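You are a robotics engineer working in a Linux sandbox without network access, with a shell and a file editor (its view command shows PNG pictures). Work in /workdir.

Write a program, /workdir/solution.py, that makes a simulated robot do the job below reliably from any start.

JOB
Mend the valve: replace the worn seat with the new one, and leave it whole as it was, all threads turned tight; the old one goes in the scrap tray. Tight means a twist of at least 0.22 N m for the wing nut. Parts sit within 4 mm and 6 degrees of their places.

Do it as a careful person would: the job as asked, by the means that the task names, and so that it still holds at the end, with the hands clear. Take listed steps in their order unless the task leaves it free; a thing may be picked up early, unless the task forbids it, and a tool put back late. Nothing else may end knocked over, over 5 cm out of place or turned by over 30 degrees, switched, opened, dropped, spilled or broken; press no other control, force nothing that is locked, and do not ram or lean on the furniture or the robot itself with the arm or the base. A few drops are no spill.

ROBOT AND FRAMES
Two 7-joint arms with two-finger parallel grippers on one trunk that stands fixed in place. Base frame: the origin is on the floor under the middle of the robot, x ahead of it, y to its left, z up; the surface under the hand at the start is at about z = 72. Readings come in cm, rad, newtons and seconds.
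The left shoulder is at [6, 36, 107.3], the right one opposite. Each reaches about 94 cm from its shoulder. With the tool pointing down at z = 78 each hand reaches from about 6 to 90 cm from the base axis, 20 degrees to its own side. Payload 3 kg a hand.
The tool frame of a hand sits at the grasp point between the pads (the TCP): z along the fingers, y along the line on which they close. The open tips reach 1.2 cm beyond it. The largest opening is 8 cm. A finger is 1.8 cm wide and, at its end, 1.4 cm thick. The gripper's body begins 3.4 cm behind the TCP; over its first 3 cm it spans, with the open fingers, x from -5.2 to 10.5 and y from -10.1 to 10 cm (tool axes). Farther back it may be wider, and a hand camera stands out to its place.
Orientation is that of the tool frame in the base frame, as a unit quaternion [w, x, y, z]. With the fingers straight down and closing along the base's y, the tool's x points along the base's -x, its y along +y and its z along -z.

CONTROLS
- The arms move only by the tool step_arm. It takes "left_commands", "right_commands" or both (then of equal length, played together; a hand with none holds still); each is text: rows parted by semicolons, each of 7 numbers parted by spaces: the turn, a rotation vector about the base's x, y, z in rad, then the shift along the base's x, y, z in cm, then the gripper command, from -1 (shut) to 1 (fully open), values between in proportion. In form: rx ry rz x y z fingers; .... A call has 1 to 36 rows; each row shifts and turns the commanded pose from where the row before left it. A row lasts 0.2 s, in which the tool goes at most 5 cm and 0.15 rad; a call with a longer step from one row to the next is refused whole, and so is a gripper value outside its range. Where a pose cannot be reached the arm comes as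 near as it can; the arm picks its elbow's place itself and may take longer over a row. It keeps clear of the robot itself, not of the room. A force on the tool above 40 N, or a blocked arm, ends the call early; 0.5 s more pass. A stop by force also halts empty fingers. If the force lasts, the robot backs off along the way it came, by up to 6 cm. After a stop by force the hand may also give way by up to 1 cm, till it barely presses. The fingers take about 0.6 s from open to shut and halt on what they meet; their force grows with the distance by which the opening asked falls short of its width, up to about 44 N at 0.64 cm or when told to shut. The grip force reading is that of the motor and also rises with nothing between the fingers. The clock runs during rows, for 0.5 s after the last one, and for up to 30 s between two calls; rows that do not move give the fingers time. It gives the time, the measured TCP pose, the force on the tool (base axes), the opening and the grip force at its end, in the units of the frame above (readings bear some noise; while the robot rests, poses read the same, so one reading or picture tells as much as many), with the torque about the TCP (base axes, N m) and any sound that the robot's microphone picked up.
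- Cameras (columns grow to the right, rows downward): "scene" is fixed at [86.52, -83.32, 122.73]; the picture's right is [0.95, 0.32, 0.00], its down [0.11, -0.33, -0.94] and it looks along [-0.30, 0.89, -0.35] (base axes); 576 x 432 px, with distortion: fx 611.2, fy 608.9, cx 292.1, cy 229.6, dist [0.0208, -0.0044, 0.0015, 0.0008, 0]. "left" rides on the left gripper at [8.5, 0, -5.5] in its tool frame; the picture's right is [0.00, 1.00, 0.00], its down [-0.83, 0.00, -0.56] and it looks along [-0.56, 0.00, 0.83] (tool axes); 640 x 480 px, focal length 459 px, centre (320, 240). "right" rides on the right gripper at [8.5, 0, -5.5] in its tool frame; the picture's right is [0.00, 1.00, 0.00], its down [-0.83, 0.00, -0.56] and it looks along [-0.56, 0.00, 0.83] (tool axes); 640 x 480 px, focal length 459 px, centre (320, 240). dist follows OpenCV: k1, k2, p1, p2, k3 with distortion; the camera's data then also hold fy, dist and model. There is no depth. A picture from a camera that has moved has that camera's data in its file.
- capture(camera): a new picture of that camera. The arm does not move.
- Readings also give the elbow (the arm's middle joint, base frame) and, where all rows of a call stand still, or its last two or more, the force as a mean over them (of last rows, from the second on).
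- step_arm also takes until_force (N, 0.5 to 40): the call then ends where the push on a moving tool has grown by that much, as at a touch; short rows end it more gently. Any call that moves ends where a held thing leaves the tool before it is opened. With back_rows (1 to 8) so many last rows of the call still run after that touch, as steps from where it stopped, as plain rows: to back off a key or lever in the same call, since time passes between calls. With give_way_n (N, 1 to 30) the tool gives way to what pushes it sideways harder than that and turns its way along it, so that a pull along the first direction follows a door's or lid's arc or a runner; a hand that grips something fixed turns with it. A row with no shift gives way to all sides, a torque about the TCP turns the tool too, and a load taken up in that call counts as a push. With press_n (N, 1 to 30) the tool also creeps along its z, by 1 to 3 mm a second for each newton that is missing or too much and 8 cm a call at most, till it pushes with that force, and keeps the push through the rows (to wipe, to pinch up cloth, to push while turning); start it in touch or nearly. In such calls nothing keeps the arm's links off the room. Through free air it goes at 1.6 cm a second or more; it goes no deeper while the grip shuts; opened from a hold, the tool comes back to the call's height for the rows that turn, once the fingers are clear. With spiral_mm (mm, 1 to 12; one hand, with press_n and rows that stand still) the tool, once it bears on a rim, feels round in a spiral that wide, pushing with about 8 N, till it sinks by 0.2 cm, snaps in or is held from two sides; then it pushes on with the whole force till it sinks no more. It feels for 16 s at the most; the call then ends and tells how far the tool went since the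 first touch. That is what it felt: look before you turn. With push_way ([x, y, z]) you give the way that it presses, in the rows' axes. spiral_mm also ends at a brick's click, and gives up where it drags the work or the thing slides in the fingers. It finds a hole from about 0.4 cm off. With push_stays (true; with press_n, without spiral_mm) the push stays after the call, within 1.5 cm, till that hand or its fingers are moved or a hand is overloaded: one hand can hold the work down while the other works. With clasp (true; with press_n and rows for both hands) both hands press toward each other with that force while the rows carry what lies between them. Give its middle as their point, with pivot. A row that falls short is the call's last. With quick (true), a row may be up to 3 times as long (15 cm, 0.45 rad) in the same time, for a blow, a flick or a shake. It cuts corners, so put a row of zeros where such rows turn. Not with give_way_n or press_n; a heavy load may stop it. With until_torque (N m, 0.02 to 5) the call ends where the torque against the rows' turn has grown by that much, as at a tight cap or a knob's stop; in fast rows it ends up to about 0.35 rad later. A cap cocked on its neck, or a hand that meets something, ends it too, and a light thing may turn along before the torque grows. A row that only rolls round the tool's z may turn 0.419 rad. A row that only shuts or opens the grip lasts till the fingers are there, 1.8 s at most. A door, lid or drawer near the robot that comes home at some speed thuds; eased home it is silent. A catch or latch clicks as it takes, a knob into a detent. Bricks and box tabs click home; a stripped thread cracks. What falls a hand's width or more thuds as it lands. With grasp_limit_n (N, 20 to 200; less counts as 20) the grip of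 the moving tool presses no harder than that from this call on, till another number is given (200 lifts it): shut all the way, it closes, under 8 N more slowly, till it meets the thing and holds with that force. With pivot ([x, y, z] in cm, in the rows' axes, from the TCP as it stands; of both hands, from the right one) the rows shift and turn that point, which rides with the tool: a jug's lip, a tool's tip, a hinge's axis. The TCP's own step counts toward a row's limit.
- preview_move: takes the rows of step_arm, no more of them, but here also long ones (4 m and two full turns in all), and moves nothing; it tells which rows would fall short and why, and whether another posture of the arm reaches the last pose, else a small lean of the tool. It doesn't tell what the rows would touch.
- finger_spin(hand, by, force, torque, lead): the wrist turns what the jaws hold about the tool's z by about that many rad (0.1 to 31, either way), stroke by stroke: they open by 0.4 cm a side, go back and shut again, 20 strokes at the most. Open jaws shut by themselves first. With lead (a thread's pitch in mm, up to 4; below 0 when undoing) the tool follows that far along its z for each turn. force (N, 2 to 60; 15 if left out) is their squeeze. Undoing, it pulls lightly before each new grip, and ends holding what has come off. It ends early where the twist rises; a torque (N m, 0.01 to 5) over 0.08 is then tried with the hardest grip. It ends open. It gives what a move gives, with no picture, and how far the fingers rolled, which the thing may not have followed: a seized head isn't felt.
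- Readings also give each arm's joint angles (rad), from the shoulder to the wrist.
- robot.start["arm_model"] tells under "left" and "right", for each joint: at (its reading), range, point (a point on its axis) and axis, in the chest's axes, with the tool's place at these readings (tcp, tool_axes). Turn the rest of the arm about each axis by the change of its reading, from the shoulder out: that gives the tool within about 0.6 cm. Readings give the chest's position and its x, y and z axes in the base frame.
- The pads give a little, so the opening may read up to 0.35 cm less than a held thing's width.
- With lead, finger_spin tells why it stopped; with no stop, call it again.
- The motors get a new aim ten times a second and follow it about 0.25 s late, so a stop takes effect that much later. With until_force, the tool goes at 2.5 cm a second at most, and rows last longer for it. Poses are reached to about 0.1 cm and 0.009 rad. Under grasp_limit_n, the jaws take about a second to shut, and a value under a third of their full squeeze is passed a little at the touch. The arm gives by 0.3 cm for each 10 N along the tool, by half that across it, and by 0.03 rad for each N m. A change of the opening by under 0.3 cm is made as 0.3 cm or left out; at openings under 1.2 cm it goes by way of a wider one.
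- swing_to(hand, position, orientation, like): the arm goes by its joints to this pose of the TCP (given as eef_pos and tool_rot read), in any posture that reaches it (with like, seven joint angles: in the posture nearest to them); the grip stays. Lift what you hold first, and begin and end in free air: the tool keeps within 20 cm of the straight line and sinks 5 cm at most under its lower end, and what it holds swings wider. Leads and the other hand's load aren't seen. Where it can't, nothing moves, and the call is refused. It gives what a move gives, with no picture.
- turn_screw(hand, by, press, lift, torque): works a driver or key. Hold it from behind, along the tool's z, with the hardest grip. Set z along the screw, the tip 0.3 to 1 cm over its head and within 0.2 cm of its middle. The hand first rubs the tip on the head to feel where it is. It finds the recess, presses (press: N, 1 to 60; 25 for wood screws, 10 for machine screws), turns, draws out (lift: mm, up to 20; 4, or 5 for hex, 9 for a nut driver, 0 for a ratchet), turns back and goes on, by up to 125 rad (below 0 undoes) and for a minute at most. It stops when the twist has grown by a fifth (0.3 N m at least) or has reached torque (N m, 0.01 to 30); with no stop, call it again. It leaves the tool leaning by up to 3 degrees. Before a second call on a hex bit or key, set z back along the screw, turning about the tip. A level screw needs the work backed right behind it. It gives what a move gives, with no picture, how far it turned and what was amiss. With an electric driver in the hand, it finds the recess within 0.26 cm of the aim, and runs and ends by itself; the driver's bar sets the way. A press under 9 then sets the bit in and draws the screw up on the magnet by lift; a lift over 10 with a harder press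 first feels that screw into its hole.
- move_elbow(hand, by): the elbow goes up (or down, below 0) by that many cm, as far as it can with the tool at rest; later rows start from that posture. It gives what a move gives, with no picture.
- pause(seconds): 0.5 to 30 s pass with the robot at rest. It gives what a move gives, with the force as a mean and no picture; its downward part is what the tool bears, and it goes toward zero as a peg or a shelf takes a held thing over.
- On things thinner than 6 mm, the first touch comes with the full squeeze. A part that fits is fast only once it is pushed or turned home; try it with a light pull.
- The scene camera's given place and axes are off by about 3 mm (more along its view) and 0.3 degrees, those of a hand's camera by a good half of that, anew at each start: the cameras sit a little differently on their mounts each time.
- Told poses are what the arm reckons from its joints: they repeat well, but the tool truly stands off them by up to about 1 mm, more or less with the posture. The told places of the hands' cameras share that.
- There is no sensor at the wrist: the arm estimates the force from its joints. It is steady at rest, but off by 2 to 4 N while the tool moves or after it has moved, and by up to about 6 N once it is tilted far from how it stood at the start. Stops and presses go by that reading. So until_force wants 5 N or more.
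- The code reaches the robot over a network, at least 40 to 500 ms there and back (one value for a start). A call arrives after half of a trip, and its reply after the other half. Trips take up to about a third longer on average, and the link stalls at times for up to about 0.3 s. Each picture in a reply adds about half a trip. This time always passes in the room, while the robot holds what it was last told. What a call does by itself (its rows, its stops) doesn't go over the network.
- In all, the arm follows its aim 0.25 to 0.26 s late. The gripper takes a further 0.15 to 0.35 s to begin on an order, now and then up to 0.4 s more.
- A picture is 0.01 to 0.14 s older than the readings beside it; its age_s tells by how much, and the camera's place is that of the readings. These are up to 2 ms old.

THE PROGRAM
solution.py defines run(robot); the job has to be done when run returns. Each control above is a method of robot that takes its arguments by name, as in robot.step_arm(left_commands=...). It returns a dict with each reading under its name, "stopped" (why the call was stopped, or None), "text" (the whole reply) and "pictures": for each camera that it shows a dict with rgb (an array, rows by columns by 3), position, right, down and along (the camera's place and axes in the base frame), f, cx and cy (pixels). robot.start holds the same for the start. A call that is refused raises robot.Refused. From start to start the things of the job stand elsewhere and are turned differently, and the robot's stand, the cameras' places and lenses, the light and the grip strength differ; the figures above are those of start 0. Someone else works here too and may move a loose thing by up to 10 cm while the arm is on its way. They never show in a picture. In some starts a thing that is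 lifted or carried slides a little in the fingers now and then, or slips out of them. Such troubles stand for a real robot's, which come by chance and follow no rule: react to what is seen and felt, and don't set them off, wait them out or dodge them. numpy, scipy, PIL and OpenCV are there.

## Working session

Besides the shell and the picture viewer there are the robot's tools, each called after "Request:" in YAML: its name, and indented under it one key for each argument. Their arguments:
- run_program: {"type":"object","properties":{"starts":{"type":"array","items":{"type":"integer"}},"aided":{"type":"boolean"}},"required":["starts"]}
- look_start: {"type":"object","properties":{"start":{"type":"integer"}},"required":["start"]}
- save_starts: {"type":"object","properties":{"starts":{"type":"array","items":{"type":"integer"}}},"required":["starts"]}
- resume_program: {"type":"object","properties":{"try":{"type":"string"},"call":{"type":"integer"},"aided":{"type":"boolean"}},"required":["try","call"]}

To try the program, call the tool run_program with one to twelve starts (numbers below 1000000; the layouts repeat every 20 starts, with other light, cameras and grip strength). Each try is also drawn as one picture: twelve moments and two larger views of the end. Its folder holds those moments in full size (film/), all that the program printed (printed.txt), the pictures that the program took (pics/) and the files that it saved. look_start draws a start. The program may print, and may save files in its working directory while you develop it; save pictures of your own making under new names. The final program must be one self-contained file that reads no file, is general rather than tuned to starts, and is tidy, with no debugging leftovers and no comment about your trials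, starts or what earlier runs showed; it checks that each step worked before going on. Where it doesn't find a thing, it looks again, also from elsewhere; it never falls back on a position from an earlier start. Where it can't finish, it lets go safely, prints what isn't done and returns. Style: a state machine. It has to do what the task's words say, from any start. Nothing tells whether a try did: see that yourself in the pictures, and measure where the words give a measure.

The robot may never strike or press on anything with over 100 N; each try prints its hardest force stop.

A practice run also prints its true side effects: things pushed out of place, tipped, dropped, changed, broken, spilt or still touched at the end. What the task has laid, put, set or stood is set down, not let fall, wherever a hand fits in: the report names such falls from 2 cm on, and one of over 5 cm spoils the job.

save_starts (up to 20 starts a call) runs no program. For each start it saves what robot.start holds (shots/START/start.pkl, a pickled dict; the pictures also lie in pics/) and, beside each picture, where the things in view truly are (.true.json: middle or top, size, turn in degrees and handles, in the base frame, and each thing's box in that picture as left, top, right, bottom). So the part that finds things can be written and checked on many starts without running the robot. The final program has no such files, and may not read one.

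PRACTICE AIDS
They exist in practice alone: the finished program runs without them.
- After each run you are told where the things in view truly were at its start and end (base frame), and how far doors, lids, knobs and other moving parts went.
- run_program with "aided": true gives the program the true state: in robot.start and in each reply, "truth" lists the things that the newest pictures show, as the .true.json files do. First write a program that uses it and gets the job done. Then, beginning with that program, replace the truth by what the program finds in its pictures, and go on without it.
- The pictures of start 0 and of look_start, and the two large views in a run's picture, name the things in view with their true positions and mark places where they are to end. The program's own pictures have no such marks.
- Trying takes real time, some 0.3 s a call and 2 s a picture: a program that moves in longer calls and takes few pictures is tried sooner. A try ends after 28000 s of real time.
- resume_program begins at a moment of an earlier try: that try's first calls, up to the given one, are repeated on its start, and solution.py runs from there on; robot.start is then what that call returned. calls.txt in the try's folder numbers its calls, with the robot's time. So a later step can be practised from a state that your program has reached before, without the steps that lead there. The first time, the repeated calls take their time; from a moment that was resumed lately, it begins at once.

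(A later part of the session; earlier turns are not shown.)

```bash
cd /workdir && cat src/30_vision.py src/40_hand.py
```

```text
# ------------------------------------------------------------------------------------ vision

CAMERA_DOUBT = vec(0.2, 0.2, 0.3, 0.004, 0.004, 0.004)
ON_BENCH = vec(0.4, 0.4, 0.05, 0.0, 0.0, 0.15)
ON_VALVE = vec(0.2, 0.2, 0.04, 0.03, 0.03, 0.05)
IN_FINGERS = vec(0.3, 0.1, 0.3, 0.04, 0.12, 0.2)
ASKEW = vec(0.5, 0.5, 0.5, 0.2, 0.2, 0.2)
FAR = (10, 10, 7, 7, 5, 5, 3, 2, 2)


def sample(image, px):
    """Image values at pixel positions of any array shape."""
    flat = np.asarray(px, np.float32).reshape(-1, 2)
    padded = np.zeros((len(flat) // 1000 + 1, 1000, 2), np.float32)
    padded.reshape(-1, 2)[:len(flat)] = flat
    values = cv2.remap(image, padded, None, cv2.INTER_LINEAR, borderMode=cv2.BORDER_REPLICATE)
    return values.reshape((-1,) + image.shape[2:])[:len(flat)].reshape(px.shape[:-1] + image.shape[2:])


def paint_maps(image):
    """How much each pixel looks like each paint, once the picture's colour cast is taken out."""
    image = image + 6
    some = image[::6, ::6].reshape(-1, 3)
    pale = some.min(1) / some.max(1)
    white = np.median(unit(some[pale >= np.median(pale)]), 0)
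    hue, strength, _ = cv2.split(cv2.cvtColor((image / white).astype(np.float32), cv2.COLOR_RGB2HSV))
    maps = [np.clip((0.55 - strength) / 0.2, 0, 1)]
    for middle, span, least in ((38, 19, 0.35), (358, 18, 0.2), (215, 28, 0.3)):
        maps.append(np.clip((strength - least) / 0.15, 0, 1) * (np.abs(wrap(hue - middle, 360)) < span))
    return np.dstack(maps).astype(np.float32)


class Shot:
    """One picture with its camera. A hand camera's told place is corrected by the hand's calibration."""

    def __init__(self, picture, hand=None):
        self.told = Pose(picture["position"], Rotation.from_matrix(
            np.column_stack([picture["right"], picture["down"], picture["along"]])).as_matrix())
        self.focal = vec(picture["f"], picture.get("fy", picture["f"]))
        self.centre = vec(picture["cx"], picture["cy"]) - 0.5
        self.dist = picture.get("dist")
        self.hand = hand
        self.fingers = [(finger_shape(hand.width), hand.pose)] if hand else []
        self.image = cv2.GaussianBlur(np.asarray(picture["rgb"], np.float32), (0, 0), 0.8)
        self.size = vec(*self.image.shape[1::-1])
        self.paints = paint_maps(self.image)
        self.gain = 1 / (cv2.GaussianBlur(self.image.mean(2), (0, 0), 4) + 0.3 * self.image.mean())
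        gx, gy = (cv2.Sobel(self.image, cv2.CV_32F, *d) / 8 * self.gain[..., None] for d in ((1, 0), (0, 1)))
        self.tensor = np.dstack([(gx * gx - gy * gy).mean(2), (2 * gx * gy).mean(2), (gx * gx + gy * gy).mean(2)])
        self.faint = max(0.012, 3.0 * math.sqrt(np.quantile(self.tensor[::4, ::4, 2], 0.35)))

    @property
    def camera(self):
        return self.told * self.hand.calibration if self.hand else self.told

    def project(self, points):
        q = self.camera.back(points)
        xy = q[..., :2] / np.maximum(q[..., 2:], 1e-3)
        if self.dist is not None:
            r2 = np.minimum(np.sum(xy ** 2, -1, keepdims=True), 2.0)
            xy = xy * (1 + self.dist[0] * r2 + self.dist[1] * r2 ** 2)
        return np.clip(self.centre + self.focal * xy, -1e4, 1e4)

    def on_plane(self, px, z):
        """Where the rays of these pixels meet the level z."""
        camera = self.camera
        xy = (np.asarray(px, float) - self.centre) / self.focal
        ray = np.concatenate([xy, np.ones(xy.shape[:-1] + (1,))], -1) @ camera.R.T
        return camera.p + ray * ((z - camera.p[2]) / np.minimum(ray[..., 2:], -1e-3))

    def inside(self, px, margin=4):
        return np.all((px > margin) & (px < self.size - 1 - margin), -1)

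    def sees(self, points, others=()):
        """Which points lie in the picture with neither the fingers nor the other (shape, pose) pairs in front."""
        shown = self.inside(self.project(points))
        eye = self.camera.p
        for shape, pose in list(others) + self.fingers:
            if shown.any():
                shown[shown] = ~shape.hides(pose.back(points[shown]), pose.back(eye))
        return shown

    def outline(self, shape, pose, others=()):
        """The edge points in view, their pixels, their normals there, and the share of the outline that they are."""
        points, tangents = shape.outline(pose.back(self.camera.p))
        points, tangents = pose(points), tangents @ pose.R.T
        shown = self.sees(points, others)
        points, px = points[shown], self.project(points[shown])
        normals = unit(self.project(points + 0.01 * tangents[shown]) - px)[:, ::-1] * (1, -1)
        return points, px, normals, shown.sum() / max(len(shown), 1)

    def without(self, bodies):
        """Blot out the edges that these (shape, pose) pairs account for."""
        known = np.zeros(self.tensor.shape[:2], np.uint8)
        for shape, pose in bodies:
            points, px, normals, _ = self.outline(shape, pose, bodies)
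            halves = 0.6 * shape.gap * self.focal[0] / self.camera.back(points)[:, 2:] * normals[:, ::-1] * (1, -1)
            cv2.polylines(known, np.rint(np.stack([px - halves, px + halves], 1)).astype(np.int32), False, 1, 4)
        self.tensor[known > 0] = 0
        return self

    def skin(self, shape, pose, others=()):
        """Some skin points in view whose paint is known, and that paint."""
        chosen = np.flatnonzero(shape.paints != ANY)
        chosen = chosen[::len(chosen) // 200 + 1]
        points = pose(shape.skin[chosen])
        shown = self.sees(points, [(shape, pose)] + list(others))
        return points[shown], shape.paints[chosen[shown]]

    def agreement(self, px, normals, tensor=None):
        """0 to 1 for each pixel: how clearly an edge with that normal runs there."""
        t = sample(self.tensor if tensor is None else tensor, px)
        nx, ny = normals[..., 0], normals[..., 1]
        match = np.clip((t[..., 0] * (nx * nx - ny * ny) + t[..., 1] * 2 * nx * ny) / (t[..., 2] + 1e-9), 0, 1)
        return match * match * match * t[..., 2] / (t[..., 2] + self.faint ** 2)

    def likeness(self, points, paints):
        """0 to 1: how well the colours at these points agree with the paint that agrees least."""
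        seen = sample(self.paints, self.project(points))
        shares = [seen[..., paints == p, p].mean(-1) for p in np.unique(paints) if np.sum(paints == p) > 3]
        return np.clip(np.min(shares, 0) / 0.55, 0.1, 1) if shares else np.ones(points.shape[:-2])

    def nearest_edges(self, px, normals, reach):
        """Offset along each normal to the likeliest edge within reach, and a weight for it."""
        steps = np.arange(-reach - 1, reach + 1.01, 0.5)
        line = px[:, None] + steps[:, None] * normals[:, None]
        beside = (normals[:, ::-1] * (1.2, -1.2))[:, None]
        profile = sum(sample(self.image, line + k * beside) for k in (-1, 0, 1)) / 3
        slope = np.sqrt(np.mean((profile[:, 2:] - profile[:, :-2]) ** 2, -1)) * sample(self.gain, px)[:, None]
        before, here, after = slope[:, :-2], slope[:, 1:-1], slope[:, 2:]
        steps = steps[2:-2]
        merit = np.sqrt(here) * np.exp(-0.9 * (steps / reach) ** 2) * ((here >= before) & (here > after))
        best = np.arange(len(px)), merit.argmax(1)
        before, here, after = before[best], here[best], after[best]
        offset = steps[best[1]] + 0.25 * np.clip((after - before) / np.maximum(2 * here - before - after, 1e-9), -1, 1)
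        return offset, (merit[best] > 0) * here ** 2 / (here ** 2 + (2 * self.faint) ** 2)


class Fit:
    """A pose, and how well the pictures bear it out (0 to 1)."""

    def __init__(self, pose=None, score=0.0):
        self.pose, self.score = pose, score


def best_of(fits):
    return max(fits, key=lambda fit: fit.score, default=Fit())


def judge(shots, shape, pose, others=()):
    total = count = in_view = 0.0
    for shot in shots:
        _, px, normals, share = shot.outline(shape, pose, others)
        marks = np.max([shot.agreement(px + k * normals, normals) for k in (-0.7, 0, 0.7)], 0)
        total += marks.sum() * shot.likeness(*shot.skin(shape, pose, others))
        count += len(px)
        in_view += share
    return Fit(pose, total / (count + 5) * min(1.0, in_view / 0.4))


def refine(shots, shape, pose, spread, others=(), axes=np.eye(3), about=None, reaches=(5, 3, 2, 2), hand=None):
    """Fit the pose of a shape to the edges in the shots.

    spread is the doubt in shift and turn along the given axes. With a hand, the mounting
    error of its camera is fitted along with the pose.
    """
    about = pose.back(pose.p if about is None else about)
    spread = np.maximum(np.concatenate([spread, CAMERA_DOUBT * (hand is not None)]), 1e-6)
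    total = np.zeros(12)
    if hand:
        total[6:] = np.concatenate([hand.calibration.p, rotvec(hand.calibration.R)])
    for reach in reaches:
        centre = pose(about)
        rows, offsets, weights = [], [], []
        for shot in shots:
            points, px, normals, _ = shot.outline(shape, pose, others)
            offset, weight = shot.nearest_edges(px, normals, reach)
            camera = shot.camera
            q = camera.back(points)
            n = normals * shot.focal / q[:, 2:]
            local = np.column_stack([n, -np.sum(n * q[:, :2], 1) / q[:, 2]])
            pull = local @ camera.R.T
            rows.append(np.hstack([pull @ axes, np.cross(points - centre, pull) @ axes, -local, -np.cross(q, local)]))
            offsets.append(offset)
            weights.append(weight)
        rows, offsets, weights = np.vstack(rows), np.concatenate(offsets), np.concatenate(weights)
        step = np.zeros(12)
        for scale in (reach / 2, reach / 3, reach / 4, reach / 4):
            w = 0.15 * weights / (1 + ((offsets - rows @ step) / scale) ** 2)
            step = np.linalg.solve(rows.T @ (rows * w[:, None]) + np.diag(spread ** -2),
                                   rows.T @ (w * offsets) - total / spread ** 2)
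        total += step
        pose = pose.turned(axes @ step[3:6], centre).shifted(axes @ step[:3])
        if hand:
            hand.calibration = hand.calibration * Pose(step[6:9], turn(step[9:]))
    return judge(shots, shape, pose, others)


def grid(step, *spans):
    """Shifts that fill the room from minus to plus each of the spans."""
    shifts = np.zeros((1, 3))
    for span in spans:
        shares = np.linspace(-1, 1, 2 * max(1, round(np.linalg.norm(span) / step)) + 1)
        shifts = (shifts[:, None] + np.outer(shares, span)).reshape(-1, 3)
    return shifts


def square(step, half):
    return grid(step, vec(half, 0, 0), vec(0, half, 0))


def sweep(shots, shape, poses, shifts, step, others=(), keep=3):
    """The few best of these poses, each tried at all the shifts: first by a few edge points, then by many."""
    blurs = [0.45 * step * shot.focal[0] / np.linalg.norm(poses[0].p - shot.camera.p) for shot in shots]
    tensors = [cv2.GaussianBlur(shot.tensor, (0, 0), min(blur, 6.0)) for shot, blur in zip(shots, blurs)]
    fits = []
    for pose in poses:
        outlines = [shot.outline(shape, pose, others) for shot in shots]
        share = min(outline[3] for outline in outlines)
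        if share < 0.15:
            continue
        left = shifts
        for count, survivors in ((16, 1500), (120, 60))[len(shifts) < 3000:]:
            marks = np.zeros(len(left))
            for shot, tensor, (points, _, normals, _) in zip(shots, tensors, outlines):
                every = len(points) // count + 1
                px = shot.project(points[::every] + left[:, None])
                marks += (shot.agreement(px, normals[::every], tensor) * shot.inside(px, 1)).mean(1)
            top = np.argsort(-marks)[:survivors]
            left, marks = left[top], marks[top] * min(1.0, share / 0.4)
        skin, paints = shots[0].skin(shape, pose, others)
        marks *= shots[0].likeness(skin + left[:, None], paints)
        for _ in range(2):
            best = marks.argmax()
            fits.append(Fit(pose.shifted(left[best]), marks[best]))
            marks[np.linalg.norm(left - left[best], axis=1) < 2 * step] = 0
    return [fit.pose for fit in sorted(fits, key=lambda fit: -fit.score)[:keep]]


def turns_of(shape, pose, step):
    """The pose turned about the vertical, in steps that move the shape's rim by about twice so much."""
    period, radius = (shape.period, shape.radius) if pose.tilt < 0.5 else (2 * PI, max(shape.radius, shape.height / 2))
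    count = max(1, round(period * radius / (2 * step)))
    return [pose.turned(UP * k * period / count, shape.middle(pose)) for k in range(count)]


def toppled(shape, point, step):
    """All the poses in which the shape may lie at this point."""
    return [pose for tilt in shape.tumbles for pose in turns_of(shape, shape.resting(turn((tilt, 0, 0)), point), step)]


def clues(shot, shape, near, within, others, most):
    """Places on the level of near where the picture shows the shape's paint or, if it is grey, any edges."""
    mask = shot.tensor[..., 2] > (2 * shot.faint) ** 2 if shape.cue == GREY else shot.paints[..., shape.cue] > 0.5
    px = np.argwhere(mask[::2, ::2])[:, ::-1] * 2
    px = px[shot.sees(shot.on_plane(px, near[2]), others)]
    points = shot.on_plane(px, near[2] + shape.skin[shape.paints == shape.cue, 2].mean())
    points = points[np.hypot(*(points - near)[:, :2].T) < within]
    for _ in range(most):
        if len(points) < 12:
            return
        some = points[::len(points) // 300 + 1]
        close = np.linalg.norm(some[:, None] - some, axis=2) < 1.3 * shape.radius
        middle = some[close[close.sum(1).argmax()]].mean(0)
        yield vec(*middle[:2], near[2])
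        points = points[np.linalg.norm(points - middle, axis=1) > 1.2 * shape.radius]


def search(shots, shape, near, within, others=(), enough=0.55, fallen=False):
    """The best fit of a shape that stands, or has fallen over, on the level of near and within so much of it."""
    step = 0.15 + 0.035 * shape.radius
    shifts = square(step, 1.0 + 0.6 * shape.radius + 1.5 * fallen)
    best = Fit()
    for shot in shots:
        for place in clues(shot, shape, near, within, others, 10 if shape.cue == GREY else 4):
            poses = toppled(shape, place, step) if fallen else turns_of(shape, Pose(place), step)
            for pose in sweep([shot], shape, poses, shifts, step, others):
                fit = refine([shot], shape, pose, ASKEW * (1, 1, 0.1, 1, 1, 1) if fallen else ON_BENCH, others)
                fit.score *= min(1.0, 0.15 + shot.outline(shape, fit.pose, others)[3])
                best = best_of([best, fit])
            if best.score > enough:
                return best
    return best


def search_heap(shots, shape, near, height, others, enough):
    """The best fit, in pictures from several sides, of a shape that rests anyhow up to so high over near."""
    step = 0.24 + 0.015 * shape.radius
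    shifts = grid(step, vec(5.5, 0, 0), vec(0, 5.5, 0), UP * height / 2)
    upright = turns_of(shape, near.shifted(UP * height / 2), step)
    upright = [pose for pose in upright if abs(wrap(pose.yaw - near.yaw, PI)) * shape.radius < 4]
    leaning = [[pose.turned(out * min(0.25, 0.85 / shape.radius) * k, pose.p) for pose in upright for out in ring(2 + 4 * k)]
               for k in (1, 2)]
    best = Fit()
    for poses in (upright, leaning[0], toppled(shape, upright[0].p, step), leaning[1]):
        if poses and best.score < enough:
            best = best_of([best] + [refine(shots, shape, pose, ASKEW, others, reaches=FAR)
                                     for pose in sweep(shots, shape, poses, shifts, step, keep=8)])
    return best


def search_leaflet(shots, shape, near, others):
    """The best fit of the leaflet, whose foot is one of the long straight edges on the bench."""
    feet = []
    for shot in shots:
        lines = cv2.createLineSegmentDetector().detect(shot.image.mean(2).astype(np.uint8))[0]
        for px in [] if lines is None else lines.reshape(-1, 2, 2):
            a, b = shot.on_plane(px, near[2])
            if apart(a, b) > 5 and apart(*px) > 50 and apart((a + b) / 2, near) < 42:
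                feet.append((apart(*px), shot, a, b))
    fits = []
    for _, shot, a, b in sorted(feet, key=lambda foot: -foot[0])[:40]:
        along = unit(b - a) * np.sign(np.cross(b - a, a - near)[2])
        if abs(np.cross(along, a - near)[2]) > 5:
            poses = [Pose.upright((a + b) / 2 + k * along, bearing(along)) for k in (-16, -8, 0, 8, 16)]
            for pose in sweep([shot], shape, poses, grid(0.4, 4 * along, 0.4 * np.cross(UP, along)), 0.4, others, keep=1):
                fits.append(refine([shot], shape, pose, ON_BENCH, others, reaches=(5, 3)))
    fits.sort(key=lambda fit: -fit.score)
    return best_of(refine(shots, shape, fit.pose, ON_BENCH, others) for fit in fits[:6])


# --------------------------------------------------------------------------------------- hands

TIP = 1.19
HAND_BLOCKS = np.array([
    ((-2.5, -10.2, -6.0), (2.5, 10.2, -3.4)), ((-3.2, -10.4, -10.5), (3.2, 10.4, -6.0)),
    ((-5.3, -2.2, -8.1), (-3.0, 2.2, -4.1)), ((7.0, -1.4, -8.3), (10.8, 1.4, -4.6)),
    ((2.0, -0.7, -10.0), (8.0, 0.7, -6.2)), ((-4.6, -9.0, -16.0), (4.6, 9.0, -10.0)),
    ((-5.0, -5.0, -29.0), (5.0, 5.0, -15.0))])
EYE, GAZE = vec(8.5, 0, -5.5), vec(-0.487, 0, 0.873)


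class Trouble(Exception):
    """A step did not work out as it should."""


class Lost(Trouble):
    """The part is no longer between the fingers."""


def attitude(heading, pitch=0.0):
    """Fingers down and the camera looking toward heading; pitch tips the fingers that way too."""
    return turn(UP * heading) @ turn((0, -pitch, 0)) @ np.diag([-1.0, 1.0, -1.0])


def heading_of(tool):
    return bearing(-tool.R[:, 0])


def viewpoint(target, height, heading, pitch=0.0):
    """The tool pose that has the camera so high over the target, with that in the clear part of the picture."""
    R = attitude(heading, pitch)
    return Pose(target - R @ (EYE - height / (R[2] @ GAZE) * GAZE), R)


def gap_to_blocks(points, blocks):
    outside = np.maximum(np.maximum(blocks[:, 0] - points[:, None], points[:, None] - blocks[:, 1]), 0)
    return math.sqrt(np.min(np.einsum("pbk,pbk->pb", outside, outside), initial=100.0))


class Hand:
    """One arm. pose is where the tool is, aim where it has been sent, and hold the held part's pose in the tool."""

    def __init__(self, robot, side):
        self.robot, self.side = robot, side
        self.mirror = 1 if side == "right" else -1
        model = robot.start["arm_model"][side]
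        joints = np.array(model["point"])
        self.shoulder = vec(*robot.start["chest position"]) + joints[1] @ np.array(robot.start["chest axes"])
        self.span = np.linalg.norm(joints[3] - joints[1]) + np.linalg.norm(joints[5] - joints[3])
        reach = vec(*model["tcp"]) - joints[5]
        self.length = abs(reach @ model["axis"][6])
        self.offset = math.sqrt(reach @ reach - self.length ** 2)
        self.roll_middle, self.roll_play = np.mean(model["range"][6]), np.ptp(model["range"][6]) / 2
        self.calibration = Pose()
        self.part = self.hold = None
        self._read(robot.start)
        self.aim, self.opening = self.pose, min(self.width, 8.0)

    def _read(self, reply):
        def reading(name):
            return np.array(reply[f"{self.side}_{name}"], float)

        self.pose = Pose(reading("eef_pos"), Rotation.from_quat(np.roll(reading("tool_rot"), -1)).as_matrix())
        self.width, self.twist = float(reading("grip_width")), reading("moment")[2]
        if self.part:
            self.part.pose = self.pose * self.hold

    def look(self):
        return Shot(self.robot.capture(camera=self.side)["pictures"][self.side], self)

    def wrist(self, tool):
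        """The wrist's middle for this tool pose, with x pointing from the tool's axis back to the arm."""
        along = tool.R[:, 2]
        top = tool.p - self.length * along
        across = unit(np.cross(along, self.shoulder - top))
        inward = np.cross(across, along)
        return Pose(top + self.offset * inward, np.column_stack([inward, across, along]))

    def roll(self, tool):
        """How far the last joint is from the middle of its range; it grows with the heading."""
        x, y, _ = self.wrist(tool).R[:, 0] @ tool.R
        return wrap(math.atan2(y, x) + self.mirror * self.roll_middle)

    def spare_reach(self, tool):
        return self.span - np.linalg.norm(self.wrist(tool).p - self.shoulder)

    def reaches(self, tool):
        return (self.spare_reach(tool) > 0.4 and abs(self.roll(tool)) < self.roll_play - 0.3
                and apart(tool.p, self.shoulder) > 28 and unit(tool.p - self.shoulder) @ tool.R[:, 2] < 0.9)

    def clearance(self, tool, opening, cloud, level_z):
        """The least room between the hand at this pose and the points or the bench. Its very tips are left out."""
        fingers = np.array([((-1.1, opening / 2, z0), (1.1, opening / 2 + thick, z1))
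                            for z0, z1, thick in ((0, 0.6, 1.9), (-1, 0, 2.4), (-3.4, -1, 2.8))])
        cloud = cloud[(cloud[:, 2] > tool.p[2] - 5) & (np.linalg.norm(cloud - tool((0, 0, -10)), axis=1) < 28)]
        wrist = self.wrist(tool)
        local, round_wrist = tool.back(cloud), wrist.back(cloud)
        near = local[np.linalg.norm(local[:, :2], axis=1) < 15]
        sinks = np.minimum(HAND_BLOCKS[:, 0] * tool.R[2], HAND_BLOCKS[:, 1] * tool.R[2]).sum(1)
        return min(gap_to_blocks(near, HAND_BLOCKS),
                   gap_to_blocks(np.column_stack([near[:, 0], np.abs(near[:, 1]), near[:, 2]]), fingers),
                   np.maximum(np.hypot(*round_wrist[:, ::2].T) - 5.3, np.abs(round_wrist[:, 1]) - 10).min(initial=10.0),
                   tool.p[2] + sinks.min() - level_z, wrist.p[2] - 6.5 - 10 * abs(wrist.R[2, 1]) - level_z)

    def route(self, start, goal, stride=3.0, swing=0.14):
        """Poses, one for each row, from start to goal; the tool turns the way that the wrist can go."""
        spin = self.roll(goal) - self.roll(start) + wrap(bearing(goal.p - self.shoulder) - bearing(start.p - self.shoulder))
        spin += wrap(heading_of(goal) - heading_of(start) - spin)
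        lean = rotvec(turn(-UP * spin) @ goal.R @ start.R.T)
        rows = math.ceil(max(np.linalg.norm(goal.p - start.p) / stride, (abs(spin) + np.linalg.norm(lean)) / swing, 1))
        return [Pose(start.p + t * (goal.p - start.p), turn(UP * spin * t) @ turn(lean * t) @ start.R)
                for t in np.arange(1, rows + 1) / rows]

    def play(self, path, openings=None, **until):
        """Lead the tool through the poses. Returns why it was stopped on the way, if it was."""
        openings = openings or [self.opening] * len(path)
        stopped = None
        for first in range(0, len(path), 36):
            poses = [self.aim] + path[first:first + 36]
            rows = [(*rotvec(b.R @ a.R.T), *(b.p - a.p), opening / 4 - 1)
                    for a, b, opening in zip(poses, poses[1:], openings[first:])]
            text = "; ".join(" ".join(f"{value:.5f}" for value in row) for row in rows)
            reply = self.robot.step_arm(**{f"{self.side}_commands": text}, **until)
            self._read(reply)
            self.aim, self.opening, stopped = poses[-1], openings[first + len(rows) - 1], reply["stopped"]
            if stopped:
                self.aim = self._nearest_on(poses)
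                break
        if self.part and abs(self.width - self.part.width) > 0.4:
            self._read(self.robot.pause(seconds=1.0))
            if self.width < 0.15:
                raise Lost(f"the {self.part.name} slipped out of the fingers")
        return stopped

    def _nearest_on(self, poses):
        """Where a stopped move leaves the aim: on its way, as far along as the tool got."""
        def step(a, b):
            return np.concatenate([b.p - a.p, 10 * rotvec(b.R @ a.R.T)])

        options = []
        for a, b in zip(poses, poses[1:]):
            way, got = step(a, b), step(a, self.pose)
            part = way * np.clip(way @ got / (way @ way + 1e-9), 0, 1)
            options.append((np.linalg.norm(got - part), Pose(a.p + part[:3], turn(part[3:] / 10) @ a.R)))
        miss, aim = min(options, key=lambda option: option[0])
        return aim if miss < 0.5 else self.pose

    def trust_reading(self, share=0.5):
        """With no load on the tool, what it is off by is an error of the aim."""
        self.aim = self.aim.turned(share * rotvec(self.pose.R @ self.aim.R.T), self.aim.p)
        self.aim = self.aim.shifted(share * (self.pose.p - self.aim.p))

    def follow(self, path, opening=None):
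        """Go along a path through free air, and make sure that the tool got to its end."""
        stopped = self.play(path, None if opening is None else [opening] * len(path))
        if stopped or np.linalg.norm(self.pose.p - self.aim.p) > 1.0:
            self.aim = self.aim if stopped else self.pose
            raise Trouble(f"the {self.side} hand did not get through ({stopped or 'out of reach'})")
        self.trust_reading()

    def move(self, goal, stride=3.0):
        self.follow(self.route(self.aim, goal, stride))

    def settle(self, goal):
        """Move to a pose close by, unless the tool is there to a hair."""
        for _ in range(3):
            if np.linalg.norm(self.pose.p - goal.p) > 0.12 or np.linalg.norm(rotvec(self.pose.R @ goal.R.T)) > 0.015:
                self.move(goal, 2.0)

    def feel(self, goal, force=6.0, gently=0.0):
        """Go to the goal, the last stretch gently. True if something stopped the tool."""
        way = goal.p - self.aim.p
        slow = goal.shifted(-unit(way) * min(gently, np.linalg.norm(way)))
        path = self.route(self.aim, slow, 0.48) + (self.route(slow, goal, 0.12) if gently else [])
        return bool(self.play(path, until_force=force))

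    def rise(self, by, force=15.0):
        return self.feel(self.aim.shifted(UP * by), force)

    def grip(self, opening):
        self.play([self.aim] * 2, [opening] * 2)
```

```bash
cd /workdir && cat src/50_bench.py
```

```text
# --------------------------------------------------------------------------------------- bench

BENCH_GUESS = 72.0
CELL, CELLS = 0.5, 161
PITCHES = (0.0, 0.2, -0.2, 0.35, -0.35, -0.5, -0.6)
HEADINGS = np.arange(36) * PI / 18


class Bench:
    """What is known of the valve and of all that stands around it, and where a hand has room."""

    def __init__(self):
        self.valve = Thing("valve", body_shape())
        self.tray = Thing("scrap tray", tray_shape())
        self.leaflet = Thing("leaflet", leaflet_shape())
        self.worn = Part("worn seat", seat_shape(GREY), (0, 0, 4.5), 1.42, 4.1)
        self.new = Part("new seat", seat_shape(BLUE), (0, 0, 4.5), 1.42, 4.1)
        self.new.place = "bench"
        self.cover = Part("cover", cover_shape(), (0, 0, 10.3), 3.5, 3.5, jaw=(1, 0, 0))
        self.nuts = [Nut("first wing nut", -1), Nut("second wing nut", 1)]
        self.stack = [Part("poppet", poppet_shape(), (0, 0, 5.3), 4.6, 1.15),
                      Part("barrel", barrel_shape(), (0, 0, 4.5), 4.6, 5.5),
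                      Part("stem guide", guide_shape(), (0, 0, 9.0), 1.87, 5.5), self.cover] + self.nuts
        self.parts = [self.worn, self.new] + self.stack
        self.whole = body_shape()
        for part in self.stack[1:4]:
            self.whole.stack(part.shape, part.home.p[2])
        self.bare = None

    @property
    def level(self):
        return self.valve.pose.p[2] if self.valve.pose else BENCH_GUESS

    @property
    def cells(self):
        """A square grid of points on the bench, round the valve."""
        steps = (np.arange(CELLS) - CELLS // 2) * CELL
        return self.valve.pose(np.dstack([*np.meshgrid(steps, steps, indexing="ij"), np.zeros((CELLS, CELLS))]))

    def things(self, *but):
        return [thing for thing in [self.valve, self.tray, self.leaflet] + self.parts if thing.pose and thing not in but]

    def bodies(self, *but):
        return [(thing.shape, thing.pose) for thing in self.things(*but)]

    def cloud(self, *but):
        return np.vstack([pose(shape.skin) for shape, pose in self.bodies(*but)] + [np.zeros((0, 3))])

    def home(self, part):
        return self.valve.pose * part.home

    def is_home(self, part):
        off = part.pose.p - self.home(part).p
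        return math.hypot(*off[:2]) < 0.33 and abs(off[2]) < 0.25 and part.pose.tilt < 0.08

    def on_stud(self, part):
        off = part.pose.p - self.home(part).p
        return isinstance(part, Nut) and math.hypot(*off[:2]) < 0.33 and -0.3 < off[2] < THREAD + 0.3 and part.pose.tilt < 0.2

    def place_of(self, part):
        """Where a part counts as being that has been found again."""
        height = part.shape.lowest(part.pose) - self.level
        if self.is_home(part) and not isinstance(part, Nut):
            return "valve"
        if part is self.worn and self.in_tray(part.shape.middle(part.pose)) and height < 1.0:
            return "tray"
        return "bench" if abs(height) < 0.35 and part.pose.tilt < 0.1 else "askew"

    def place_valve(self, pose):
        """Take the valve, still whole, to stand there, and all else to stand on the same level."""
        for thing in self.things(self.valve):
            thing.pose = thing.pose.shifted(UP * (pose.p[2] - self.level))
        self.valve.pose = pose
        for part in self.parts:
            if part.place == "valve":
                part.pose = Pose(self.home(part).p, part.pose.R if part.pose and part in self.nuts else pose.R)

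    def in_tray(self, point):
        return bool(self.tray.pose and np.all(np.abs(self.tray.pose.back(point)[:2]) < (4.7, 5.7)))

    def cells_in(self, shot):
        """Which cells the picture shows, which of all look grey in it, and their pixels."""
        seen = shot.sees(self.cells.reshape(-1, 3), self.bodies()).reshape(CELLS, CELLS)
        px = shot.project(self.cells)
        return ndimage.binary_erosion(seen, iterations=2), sample(shot.paints, px)[..., GREY] > 0.5, px

    def map_bare(self, shots):
        """Mark the cells that show as plain bench, with no edge between them and the valve."""
        plain, marked = np.zeros((2, CELLS, CELLS), bool)
        for shot in shots:
            seen, grey, px = self.cells_in(shot)
            shade = cv2.medianBlur(np.log(sample(cv2.GaussianBlur(shot.image, (0, 0), 2), px) + 12), 3)
            slope = np.sqrt(sum(cv2.Sobel(shade, cv2.CV_32F, *d) ** 2 for d in ((1, 0), (0, 1))).mean(2)) / 8
            even = grey & (slope < 0.03)
            plain |= seen & even
            marked |= seen & ~even
        labels, _ = ndimage.label(ndimage.binary_erosion(plain & ~marked, iterations=2))
        beside = labels[np.linalg.norm(self.cells - self.valve.pose.p, axis=2) < 13]
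        self.bare = ndimage.binary_dilation(np.isin(labels, beside[beside > 0]), iterations=2)

    def clutter(self, shot, part, pose):
        """The cells under and round the part at this pose where the picture shows colour or sharp edges."""
        seen, grey, px = self.cells_in(shot)
        sharp = sample(cv2.dilate(shot.tensor[..., 2], np.ones((9, 9))), px) > max(0.045, 2 * shot.faint) ** 2
        return self.under(part, pose) & self.bare & seen & (sharp | ~grey)

    def under(self, part, pose):
        cells = np.zeros_like(self.bare)
        cells[self.cell_of(pose(part.shape.skin))] = True
        return ndimage.binary_dilation(cells, iterations=4)

    def cell_of(self, points):
        index = np.rint(self.valve.pose.back(points)[..., :2] / CELL).astype(int) + CELLS // 2
        return tuple(np.moveaxis(index.clip(0, CELLS - 1), -1, 0))

    def spots(self, part):
        """Poses on the bare bench with room for the part, the handiest first."""
        clear = np.ones_like(self.bare)
        clear[self.cell_of(self.cloud(part))] = False
        edge = ndimage.distance_transform_edt(self.bare) * CELL
        room = np.minimum(edge + 1.5, ndimage.distance_transform_edt(clear) * CELL)
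        places = self.cells[::3, ::3][room[::3, ::3] > 3]
        cost = 0.1 * np.linalg.norm(places - self.valve.pose.p, axis=1) + 0.3 * np.maximum(8 - edge[self.cell_of(places)], 0)
        if part.shape.height > 4:
            for thing in (self.new, self.tray):
                if thing.pose and thing is not part:
                    cost += 0.4 * np.maximum(14 - np.linalg.norm(places - thing.pose.p, axis=1), 0)
        found = []
        for yaw in self.valve.pose.yaw + np.arange(6) * PI / 6 if part is self.cover else [part.pose.yaw]:
            least = room[self.cell_of(places[:, None] + Pose.upright((0, 0, 0), yaw)(part.shape.skin[::7]))].min(1)
            found += [(c + 0.6 * max(5.5 - r, 0), p, yaw) for c, r, p in zip(cost, least, places) if r > 2.0]
        return [Pose.upright(p, yaw) for _, p, yaw in sorted(found, key=lambda spot: spot[0])]

    def strain(self, hand, tool, opening, cloud):
        """How awkward it is for the hand to come down to this pose; infinite if it cannot."""
        room = 2.5
        for rise in (0, 2, 5, 9):
            raised = tool.shifted(UP * rise)
            if room < 0.3 or not hand.reaches(raised):
                return math.inf
            room = min(room, hand.clearance(raised, opening, cloud, self.level))
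        return (1.5 * (2.5 - room) + 0.4 * abs(hand.roll(tool) - hand.roll(hand.aim))
                + 0.5 * max(2.5 - hand.spare_reach(tool), 0) + max(abs(hand.roll(tool)) - 2.0, 0))

    def grasps(self, hand, part, pitch):
        """Tool poses that take the part with this pitch, each with its strain, the easiest first."""
        cloud, point = self.cloud(part), part.pose((0, 0, part.grip))
        point[2] = max(point[2], part.shape.lowest(part.pose) + TIP + 0.23)
        point[2] += max(TIP * math.cos(pitch) + abs(math.sin(pitch)) - TIP, 0)
        headings = HEADINGS if part.jaw is None else bearing(part.pose.R @ part.jaw) + vec(PI / 2, -PI / 2)
        tools = [Pose(point, attitude(heading, pitch)) for heading in headings]
        skews = [abs(tool.R[:, 1] @ part.pose.R[:, 2]) for tool in tools]
        return feasible((self.strain(hand, tool, part.opening, cloud) + 10 * skew, tool)
                        for tool, skew in zip(tools, skews) if skew < 0.4)

    def hooks(self, hand, part):
        """Tool poses that put the edge of one wide open finger into the part's bore, the easiest first."""
        cloud, options = self.cloud(part), []
        for pitch, way, side, heading in itertools.product((0.25, 0.35, 0.5), (-1, 1), (-1, 1), HEADINGS):
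            R = attitude(heading, way * pitch)
            edge = part.pose.p + UP * (part.shape.height - 0.4) - 0.45 * way * level(heading)
            tool = Pose(edge - R @ vec(0.9 * way, 4.7 * side, TIP), R)
            options.append((self.strain(hand, tool, 8.0, cloud), tool))
        return feasible(options)

    def drags(self, hand, part, tool):
        """Shifts that bring the hooked part along a free way to where it can be grasped, the best first."""
        cloud, start, options = self.cloud(part), part.pose, []
        low = cloud[cloud[:, 2] < self.level + part.shape.height + 0.5]
        for out in ring(16):
            for length in np.arange(1.5, 10, 1.5) if out @ unit(tool.R[:, 2] * (1, 1, 0)) < 0.3 else ():
                shift = out * length
                if (np.hypot(*(low - start.p - shift)[:, :2].T).min() < part.shape.radius + 0.4
                        or self.strain(hand, tool.shifted(shift), 8.0, cloud) == math.inf):
                    break
                part.pose = start.shifted(shift)
                ease = [strain + 3 * abs(pitch) for pitch in PITCHES for strain, _ in self.grasps(hand, part, pitch)[:1]]
                options.append((min(ease, default=20 + apart(part.pose.p, hand.shoulder)) + 0.1 * length, shift))
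        part.pose = start
        return feasible(options)

    def placings(self, hand, part, hold, target, period):
        """Poses of the part that match the target up to turns by period, each with its strain, the easiest first."""
        cloud = self.cloud(part)
        spins = np.arange(0, 2 * PI - 0.01, period) if period else HEADINGS
        poses = [target.turned(UP * spin, target.p) for spin in spins]
        return feasible((self.strain(hand, pose * hold.inverse(), part.opening, cloud) + 2.0 * bool(period and spin), pose)
                        for pose, spin in zip(poses, spins))

    def room_along(self, hand, path, opening):
        """The least room that the hand and its load have along the path."""
        cloud = self.cloud(hand.part)
        room = math.inf
        for tool in path:
            room = min(room, hand.clearance(tool, opening, cloud, self.level) - 0.6)
            if hand.part:
                skin, pose = hand.part.shape.skin, tool * hand.hold
                room = min(room, gap_to_blocks(pose.back(cloud), np.array([(skin.min(0), skin.max(0))])),
                           pose(skin)[:, 2].min() - self.level - 2.0)
            if room < 1.2:
                break
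        return room

    def travel(self, hand, goal, opening=None):
        """Bring the hand to the goal: straight if the way is free, else over the top of things."""
        start, widest = hand.aim, max(hand.opening, opening or 0, hand.width)
        path = hand.route(start, goal)
        if self.room_along(hand, [start] + path, widest) < 1.2:
            for z in max(start.p[2], goal.p[2]) + np.arange(0, 36, 1.5):
                up, over = (pose.shifted(UP * (z - pose.p[2])) for pose in (start, goal))
                across = [up] + hand.route(up, over) + [over]
                if self.room_along(hand, across, widest) >= 1.2:
                    break
            path = hand.route(start, up) + across + hand.route(over, goal)
        hand.follow(path, opening)


def feasible(options):
    return sorted((option for option in options if option[0] < math.inf), key=lambda option: option[0])
```

```bash
cd /workdir && sed -n 1,360p src/60_job.py
```

```text
# ----------------------------------------------------------------------------------------- job

SEEN, SURE = 0.45, 0.62
HOVER = 7.0
TWIST = 0.65
MOST_STEPS, MOST_REPEATS = 900, 7


class Job:
    """The state machine. Each state is a method that does one step, checks it, and returns the next state."""

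    def __init__(self, robot):
        self.robot = robot
        self.hands = [Hand(robot, side) for side in ("right", "left")]
        self.bench = Bench()
        self.hand = self.part = self.goal = self.tool = self.target = self.shift = None
        self.close_shots = self.failure = None
        self.felt_height = self.recheck = False
        self.troubles = collections.Counter()

    def run(self):
        state, steps = self.find_valve, 0
        while state:
            steps += 1
            try:
                state = self.give_up("the work does not come to an end") if steps == MOST_STEPS else state()
            except (Trouble, self.robot.Refused) as trouble:
                state = self.take_stock(trouble)

    # ---- finding things

    def find_valve(self):
        """Find the valve roughly, give the job to the nearer arm and draw the other one back."""
        bench, pictures = self.bench, self.robot.start["pictures"]
        shots = [Shot(pictures["scene"])] + [Shot(pictures[hand.side], hand) for hand in self.hands]
        if self.troubles:
            shots = []
        near = vec(40, 0, BENCH_GUESS)
        fit = search(itertools.chain(shots, self.look_about()), bench.whole, near, 90, enough=0.5)
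        if fit.score < 0.4:
            return self.give_up("the valve was not found")
        self.hands.sort(key=lambda hand: apart(hand.shoulder, fit.pose.p))
        self.hand = self.hands[0]
        away = fit.pose.R[:, 1] @ (fit.pose.p - self.hand.shoulder) > 0
        bench.place_valve(Pose.upright(fit.pose.p, fit.pose.yaw + PI * (not away)))
        self.park(self.hands[1])
        return self.survey

    def look_about(self):
        """Pictures from high above, all over the room that the arms reach."""
        for hand in self.hands:
            for angle in (0.0, 0.7, -0.7):
                heading = angle * hand.mirror
                place = vec(*hand.shoulder[:2], BENCH_GUESS + 40) + 42 * level(heading)
                hand.move(Pose(place, attitude(heading)))
                yield hand.look()
            self.park(hand)

    def park(self, hand):
        self.bench.travel(hand, Pose((hand.shoulder[0] + 34, hand.shoulder[1], self.bench.level + 38), attitude(0.0)))

    def view(self, target, height, heading, pitch=0.0):
        """A picture of the target from about that heading, or from the nearest one that the hand can take."""
        hand, bench = self.hand, self.bench
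        for lean in (pitch, 0.2):
            for spin in sorted(wrap(HEADINGS), key=abs):
                tool = viewpoint(target, height, heading + spin, lean)
                if hand.reaches(tool) and bench.room_along(hand, [tool], 8.0) > 1.5:
                    bench.travel(hand, tool, None if hand.part else 8.0)
                    return hand.look()
        return hand.look()

    def survey(self):
        """Look the bench over from high above: the valve, the leaflet, the tray, the new seat and the bare room."""
        bench = self.bench
        shots = []
        for u, v in ((11, -15), (11, 4), (-15, 4), (-15, -15)):
            target = bench.valve.pose((u, v, 0))
            shots.append(self.view(target, 39, bench.valve.pose.yaw + PI / 2, -0.25))
        fit = search(shots, bench.whole, bench.valve.pose.p, 15)
        if fit.score < 0.35:
            raise Trouble("the valve is not where it seemed to be")
        fit = refine(shots, bench.whole, fit.pose, vec(1, 1, 1.5, 0, 0, 0.05), reaches=(9, 7, 5, 3, 2))
        bench.place_valve(Pose.upright(fit.pose.p, bench.valve.pose.yaw + wrap(fit.pose.yaw - bench.valve.pose.yaw, PI)))
        fit = search_leaflet(shots, bench.leaflet.shape, bench.valve.pose.p, bench.bodies(bench.leaflet))
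        bench.leaflet.pose = fit.pose if fit.score > SEEN else None
        for thing in (bench.tray, bench.new):
            thing.pose = None
            fit = self.scan(thing, bench.valve.pose.p, 50, shots)
            if fit.score < SEEN:
                return self.give_up(f"the {thing.name} was not found")
            thing.pose = fit.pose
        bench.map_bare(shots)
        return self.measure

    def measure(self):
        """Look at the valve from three sides. That gives its place and the camera's mounting error."""
        bench, hand = self.bench, self.hand
        middle = bearing(bench.valve.pose.p - hand.shoulder) - hand.mirror * hand.roll_middle
        self.close_shots = [self.view(bench.valve.pose((0, 0, 8)), 18.5, middle + spin) for spin in (2.05, 0, -2.05)]
        if self.calibrate(bench.level, 0.3) < 0.5:
            raise Trouble("the valve does not look as it should")
        return self.choose

    def calibrate(self, z, doubt):
        bench = self.bench
        pose = bench.valve.pose.shifted(UP * (z - bench.level))
        fit = refine(self.close_shots, bench.whole, pose, vec(0.5, 0.5, doubt, 0, 0, 0.03),
                     [(nut.shape, nut.pose) for nut in bench.nuts], reaches=(14, 14) + FAR, hand=self.hands[0])
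        bench.place_valve(fit.pose)
        return fit.score

    def scan(self, thing, near, within, shots=()):
        """Search the bench for a thing: in these pictures, then in new ones from above and from all round."""
        near, others = vec(*near[:2], self.bench.level), self.bench.bodies(thing)
        facing = bearing(near - self.hand.shoulder)
        views = [(near, 26, heading_of(self.hand.aim), -0.2), (near, 26, facing + PI, -0.2)]
        views += [(near + 14 * out, 28, facing, -0.3) for out in ring(6)]
        best = Fit()
        for shot in itertools.chain(shots, (self.view(*view).without(others) for view in views)):
            for fallen in (False, True)[:1 + bool(thing.shape.tumbles)]:
                best = best_of([best, search([shot], thing.shape, near, within, others, SURE, fallen)])
                if best.score > SURE:
                    return best
        return best

    def two_views(self, point, thing):
        """Pictures of a point from two sides, with the edges of all things but this one blotted out."""
        first = self.view(point, 20, heading_of(self.hand.aim))
        spin = -math.copysign(PI / 2, self.hand.roll(self.hand.aim))
        second = self.view(point, 20, heading_of(self.hand.aim) + spin)
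        return [shot.without(self.bench.bodies(thing)) for shot in (first, second)]

    def sight(self, thing, shot, spread=ON_BENCH):
        """The best fit of a thing in one picture, close to where it is thought to be."""
        others = self.bench.bodies(thing)
        fit = refine([shot], thing.shape, thing.pose, spread, others, reaches=(8, 5, 3, 2, 2))
        if fit.score < SURE:
            poses = turns_of(thing.shape, thing.pose, 0.12) if spread[5] > 0.1 else [thing.pose]
            poses = sweep([shot], thing.shape, poses, square(0.12, 4 * spread[0]), 0.12, others)
            fit = best_of([fit] + [refine([shot], thing.shape, pose, spread, others) for pose in poses])
        return fit

    def check_tray(self, shot):
        """See where the tray stands now. Returns how far it has been moved."""
        tray = self.bench.tray
        before, fit = tray.pose, self.sight(tray, shot)
        if fit.score < SEEN:
            fit = self.scan(tray, before.p, 30)
        if fit.score < SEEN:
            raise Trouble("the scrap tray does not show")
        tray.pose = fit.pose
        return apart(before.p, tray.pose.p)

    def check_hold(self, shot):
        """See how the part sits in the fingers now."""
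        hand, part = self.hand, self.part
        tool, others = hand.pose, self.bench.bodies(part)

        def fit_from(pose):
            return refine([shot], part.shape, pose, IN_FINGERS, others, tool.R, tool.p, (9, 6, 4, 3, 2, 2))

        fit = fit_from(part.pose)
        if fit.score < SURE:
            spins = np.arange(-0.45, 0.46, 0.15) if part.shape.period == PI else [0.0]
            poses = [part.pose.turned(UP * spin, part.pose.p).turned(tool.R[:, 1] * tip, tool.p)
                     for spin in spins for tip in np.arange(-0.5, 0.51, 0.1)]
            poses = sweep([shot], part.shape, poses, grid(0.1, 0.9 * tool.R[:, 0], 2.4 * tool.R[:, 2]), 0.1, others, keep=5)
            fit = best_of([fit] + [fit_from(pose) for pose in poses])
        if fit.score > 0.35:
            part.pose, hand.hold = fit.pose, tool.inverse() * fit.pose

    # ---- what comes next

    def choose(self):
        """Take the valve down to the worn seat, scrap that, build it up again, and turn the nuts tight."""
        bench = self.bench
        build = [bench.new] + bench.stack
        built = list(itertools.takewhile(lambda part: part.place == "valve", build))
        if self.recheck and all(part.pose and part.place != "askew" for part in bench.parts):
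            self.recheck = False
            for part in [part for part in built if part not in bench.nuts][-1:]:
                part.miss()
        missed = [part for part in bench.parts if not part.pose]
        wrong = [part for part in bench.parts if part.place in ("valve", "askew") and part not in built]
        running, down = ([nut for nut in bench.nuts if nut in built and nut.stage == stage] for stage in ("running", "down"))
        if self.failure:
            return self.finish
        if missed:
            self.part = missed[-1]
            return self.seek
        if wrong:
            self.part, self.goal = wrong[-1], "tray" if wrong[-1] is bench.worn else "bench"
        elif bench.worn.place != "tray":
            self.part, self.goal = bench.worn, "tray"
        elif running:
            self.part, self.goal = running[0], "tight"
        elif built != build:
            self.part, self.goal = build[len(built)], "valve"
        elif down:
            self.part, self.goal = down[-1], "tight"
        else:
            return self.inspect
        return self.locate

    def seek(self):
        """The part is not where it was: look for it there, on and beside the valve, and then all over the bench."""
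        bench, part = self.bench, self.part
        last, shape, others = part.last_seen, part.shape, bench.bodies()
        near, cloud = Pose.upright((*last.p[:2], bench.level), last.yaw), bench.cloud()
        height = cloud[np.hypot(*(cloud - near.p)[:, :2].T) < 6, 2].max(initial=bench.level) - bench.level + 0.6

        def close_fit(pose):
            return refine(shots, shape, pose, ASKEW, others, reaches=FAR) if pose else Fit()

        shots = self.two_views(near.p + UP * min(0.6 * height + 1, 9), part)
        fit = best_of([close_fit(bench.home(part)), close_fit(search(shots, shape, near.p, 15, others).pose)])
        if fit.score < SURE:
            fit = best_of([fit, search_heap(shots, shape, near, height, others, SURE)])
        if fit.score < SURE:
            far = self.scan(part, near.p, 35)
            if far.score > 0.3:
                shots = self.two_views(shape.middle(far.pose), part)
                fit = best_of([fit, close_fit(far.pose)])
        if fit.score < SEEN:
            return self.give_up(f"the {part.name} was not found again")
        spin = wrap(fit.pose.yaw - last.yaw, shape.period) if shape.period else 0.0
        part.pose = Pose(fit.pose.p, fit.pose.R @ turn(UP * (last.yaw + spin - fit.pose.yaw) * (fit.pose.tilt < 0.5)))
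        if part is bench.worn and apart(part.pose.p, bench.tray.pose.p) < 15:
            self.check_tray(shots[0])
        part.place = bench.place_of(part)
        self.recheck |= part.place == "askew" and apart(part.pose.p, bench.valve.pose.p) < 5
        if part.place == "bench":
            part.pose = Pose.upright((*part.pose.p[:2], bench.level), part.pose.yaw)
        elif bench.on_stud(part):
            part.travel, part.stage = np.clip(part.pose.p[2] - bench.home(part).p[2], 0, THREAD), "running"
            part.pose, part.place = self.nut_pose(part.pose.yaw), "valve" if part.travel < 0.4 * THREAD else "askew"
        return self.choose

    def destination(self, part):
        """Where the part is to go, and by which turns that pose may be varied."""
        bench = self.bench
        if self.goal == "tray":
            return bench.tray.pose.shifted(UP * TRAY_FLOOR), 0.0
        if isinstance(part, Nut):
            return bench.home(part).shifted(UP * THREAD), 0.0
        return bench.home(part), part.shape.period

    def plan_grasp(self):
        """Choose hand and grasp. What cannot go straight to its goal is first brought to a handier place."""
        bench, part = self.bench, self.part
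        if bench.on_stud(part):
            return self.hands[0], self.nut_grasp(1 if self.goal == "bench" else -1)
        fallback = []
        for hand in self.hands:
            for pitch in PITCHES:
                grasps = bench.grasps(hand, part, pitch)[:2]
                fallback += [(strain + 3 * abs(pitch) + 2 * (hand is not self.hands[0]), hand, tool) for strain, tool in grasps]
                if self.goal == "tray" or self.goal == "valve" and hand is self.hands[0] and not pitch:
                    grasps = feasible((strain + onward, tool) for strain, tool in grasps for onward, _ in bench.placings(
                        hand, part, tool.inverse() * part.pose, *self.destination(part))[:1])
                elif self.goal == "valve":
                    continue
                if grasps and grasps[0][0] < 7:
                    return hand, grasps[0][1]
        if not fallback:
            return self.plan_drag()
        self.goal = "bench"
        return min(fallback, key=lambda option: option[0])[1:]

    def plan_drag(self):
        """A part that no hand can grasp where it stands may still be drawn nearer by one finger."""
        bench, part = self.bench, self.part
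        options = []
        for hand in self.hands if part.place == "bench" and part in (bench.new, bench.worn) else ():
            for strain, tool in bench.hooks(hand, part)[:6]:
                options += [(strain + cost, hand, tool, shift) for cost, shift in bench.drags(hand, part, tool)[:1]]
        if not options:
            part.miss()
            raise Trouble(f"no hand can get at the {part.name}")
        self.goal = "nearer"
        _, hand, tool, self.shift = feasible(options)[0]
        return hand, tool

    # ---- moving a part

    def locate(self):
        """Hover over the part and see exactly where it is."""
        bench, part = self.bench, self.part
        hand, self.tool = self.plan_grasp()
        if hand is not self.hand:
            self.park(self.hand)
            self.hand = hand
        bench.travel(hand, self.tool.shifted(UP * HOVER), 8.0 if self.goal == "nearer" else part.opening)
        shot = hand.look()
        if bench.on_stud(part):
            fit = self.sight(part, shot, vec(0.05, 0.05, 0.1, 0, 0, 0.3))
            fit.pose = Pose.upright(part.pose.p, fit.pose.yaw)
        else:
            fit = self.sight(part, shot, ON_BENCH if part.place == "bench" else ON_VALVE)
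        if fit.score < (0.3 if bench.on_stud(part) else SEEN):
            part.miss()
            raise Trouble(f"the {part.name} is not where it was")
        shift, spin = fit.pose.p - part.pose.p, wrap(fit.pose.yaw - part.pose.yaw, part.shape.period or 2 * PI)
        spin *= part.jaw is not None
        part.pose = fit.pose
        if np.linalg.norm(shift) > 0.7 or abs(spin) > 0.3:
            return self.choose
        self.tool = self.tool.turned(UP * spin, self.tool.p).shifted(shift)
        hand.move(self.tool.shifted(UP * HOVER))
        return self.drag if self.goal == "nearer" else self.grasp

    def drag(self):
        """Hook one finger into the part's bore, and draw it along the bench."""
        hand, part = self.hand, self.part
        hand.feel(self.tool, gently=1.2)
        if hand.pose.p[2] > self.tool.p[2] + 0.8:
            raise Trouble(f"the fingers met something over the {part.name}")
        start = hand.pose.p
        hand.feel(hand.aim.shifted(self.shift), 12.0)
        part.pose = part.pose.shifted(hand.pose.p - start)
        part.miss()
        hand.rise(HOVER)
        return self.choose

    def grasp(self):
        """Come down over the part and shut the fingers on it."""
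        hand, part, on_stud = self.hand, self.part, self.bench.on_stud(self.part)
        if on_stud and not self.felt_height:
            self.feel_height()
        elif hand.feel(self.tool, 8.0) and hand.pose.p[2] > self.tool.p[2] + 0.45:
            self.doubt(part)
            raise Trouble(f"the fingers met something over the {part.name}")
        hand.grip(0.0)
        if abs(hand.width - part.width) > 0.3:
            self.doubt(part)
            raise Trouble(f"the fingers did not get the {part.name}")
        if on_stud:
            return self.unscrew if self.goal == "bench" else self.run_down
        return self.lift

    def doubt(self, part):
        """Have the part looked for afresh, unless a thread holds it."""
        if not self.bench.on_stud(part):
            part.miss()

    def feel_height(self):
        """Touch the cover beside the nut with the fingertips, which tells the height better than pictures do."""
        hand, bench = self.hand, self.bench
        expected = bench.level + 11.1 + TIP
        touched = hand.feel(self.tool.shifted(UP * (expected - 0.8 - self.tool.p[2])), gently=1.6)
        if not touched or abs(hand.pose.p[2] - expected) > 0.8:
            raise Trouble("the cover was not felt where it shows")
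        self.calibrate(bench.level + hand.pose.p[2] - expected, 0.02)
        self.felt_height = True
        self.tool = Pose(self.part.pose((0, 0, self.part.grip)), self.tool.R)
        hand.move(self.tool)
```

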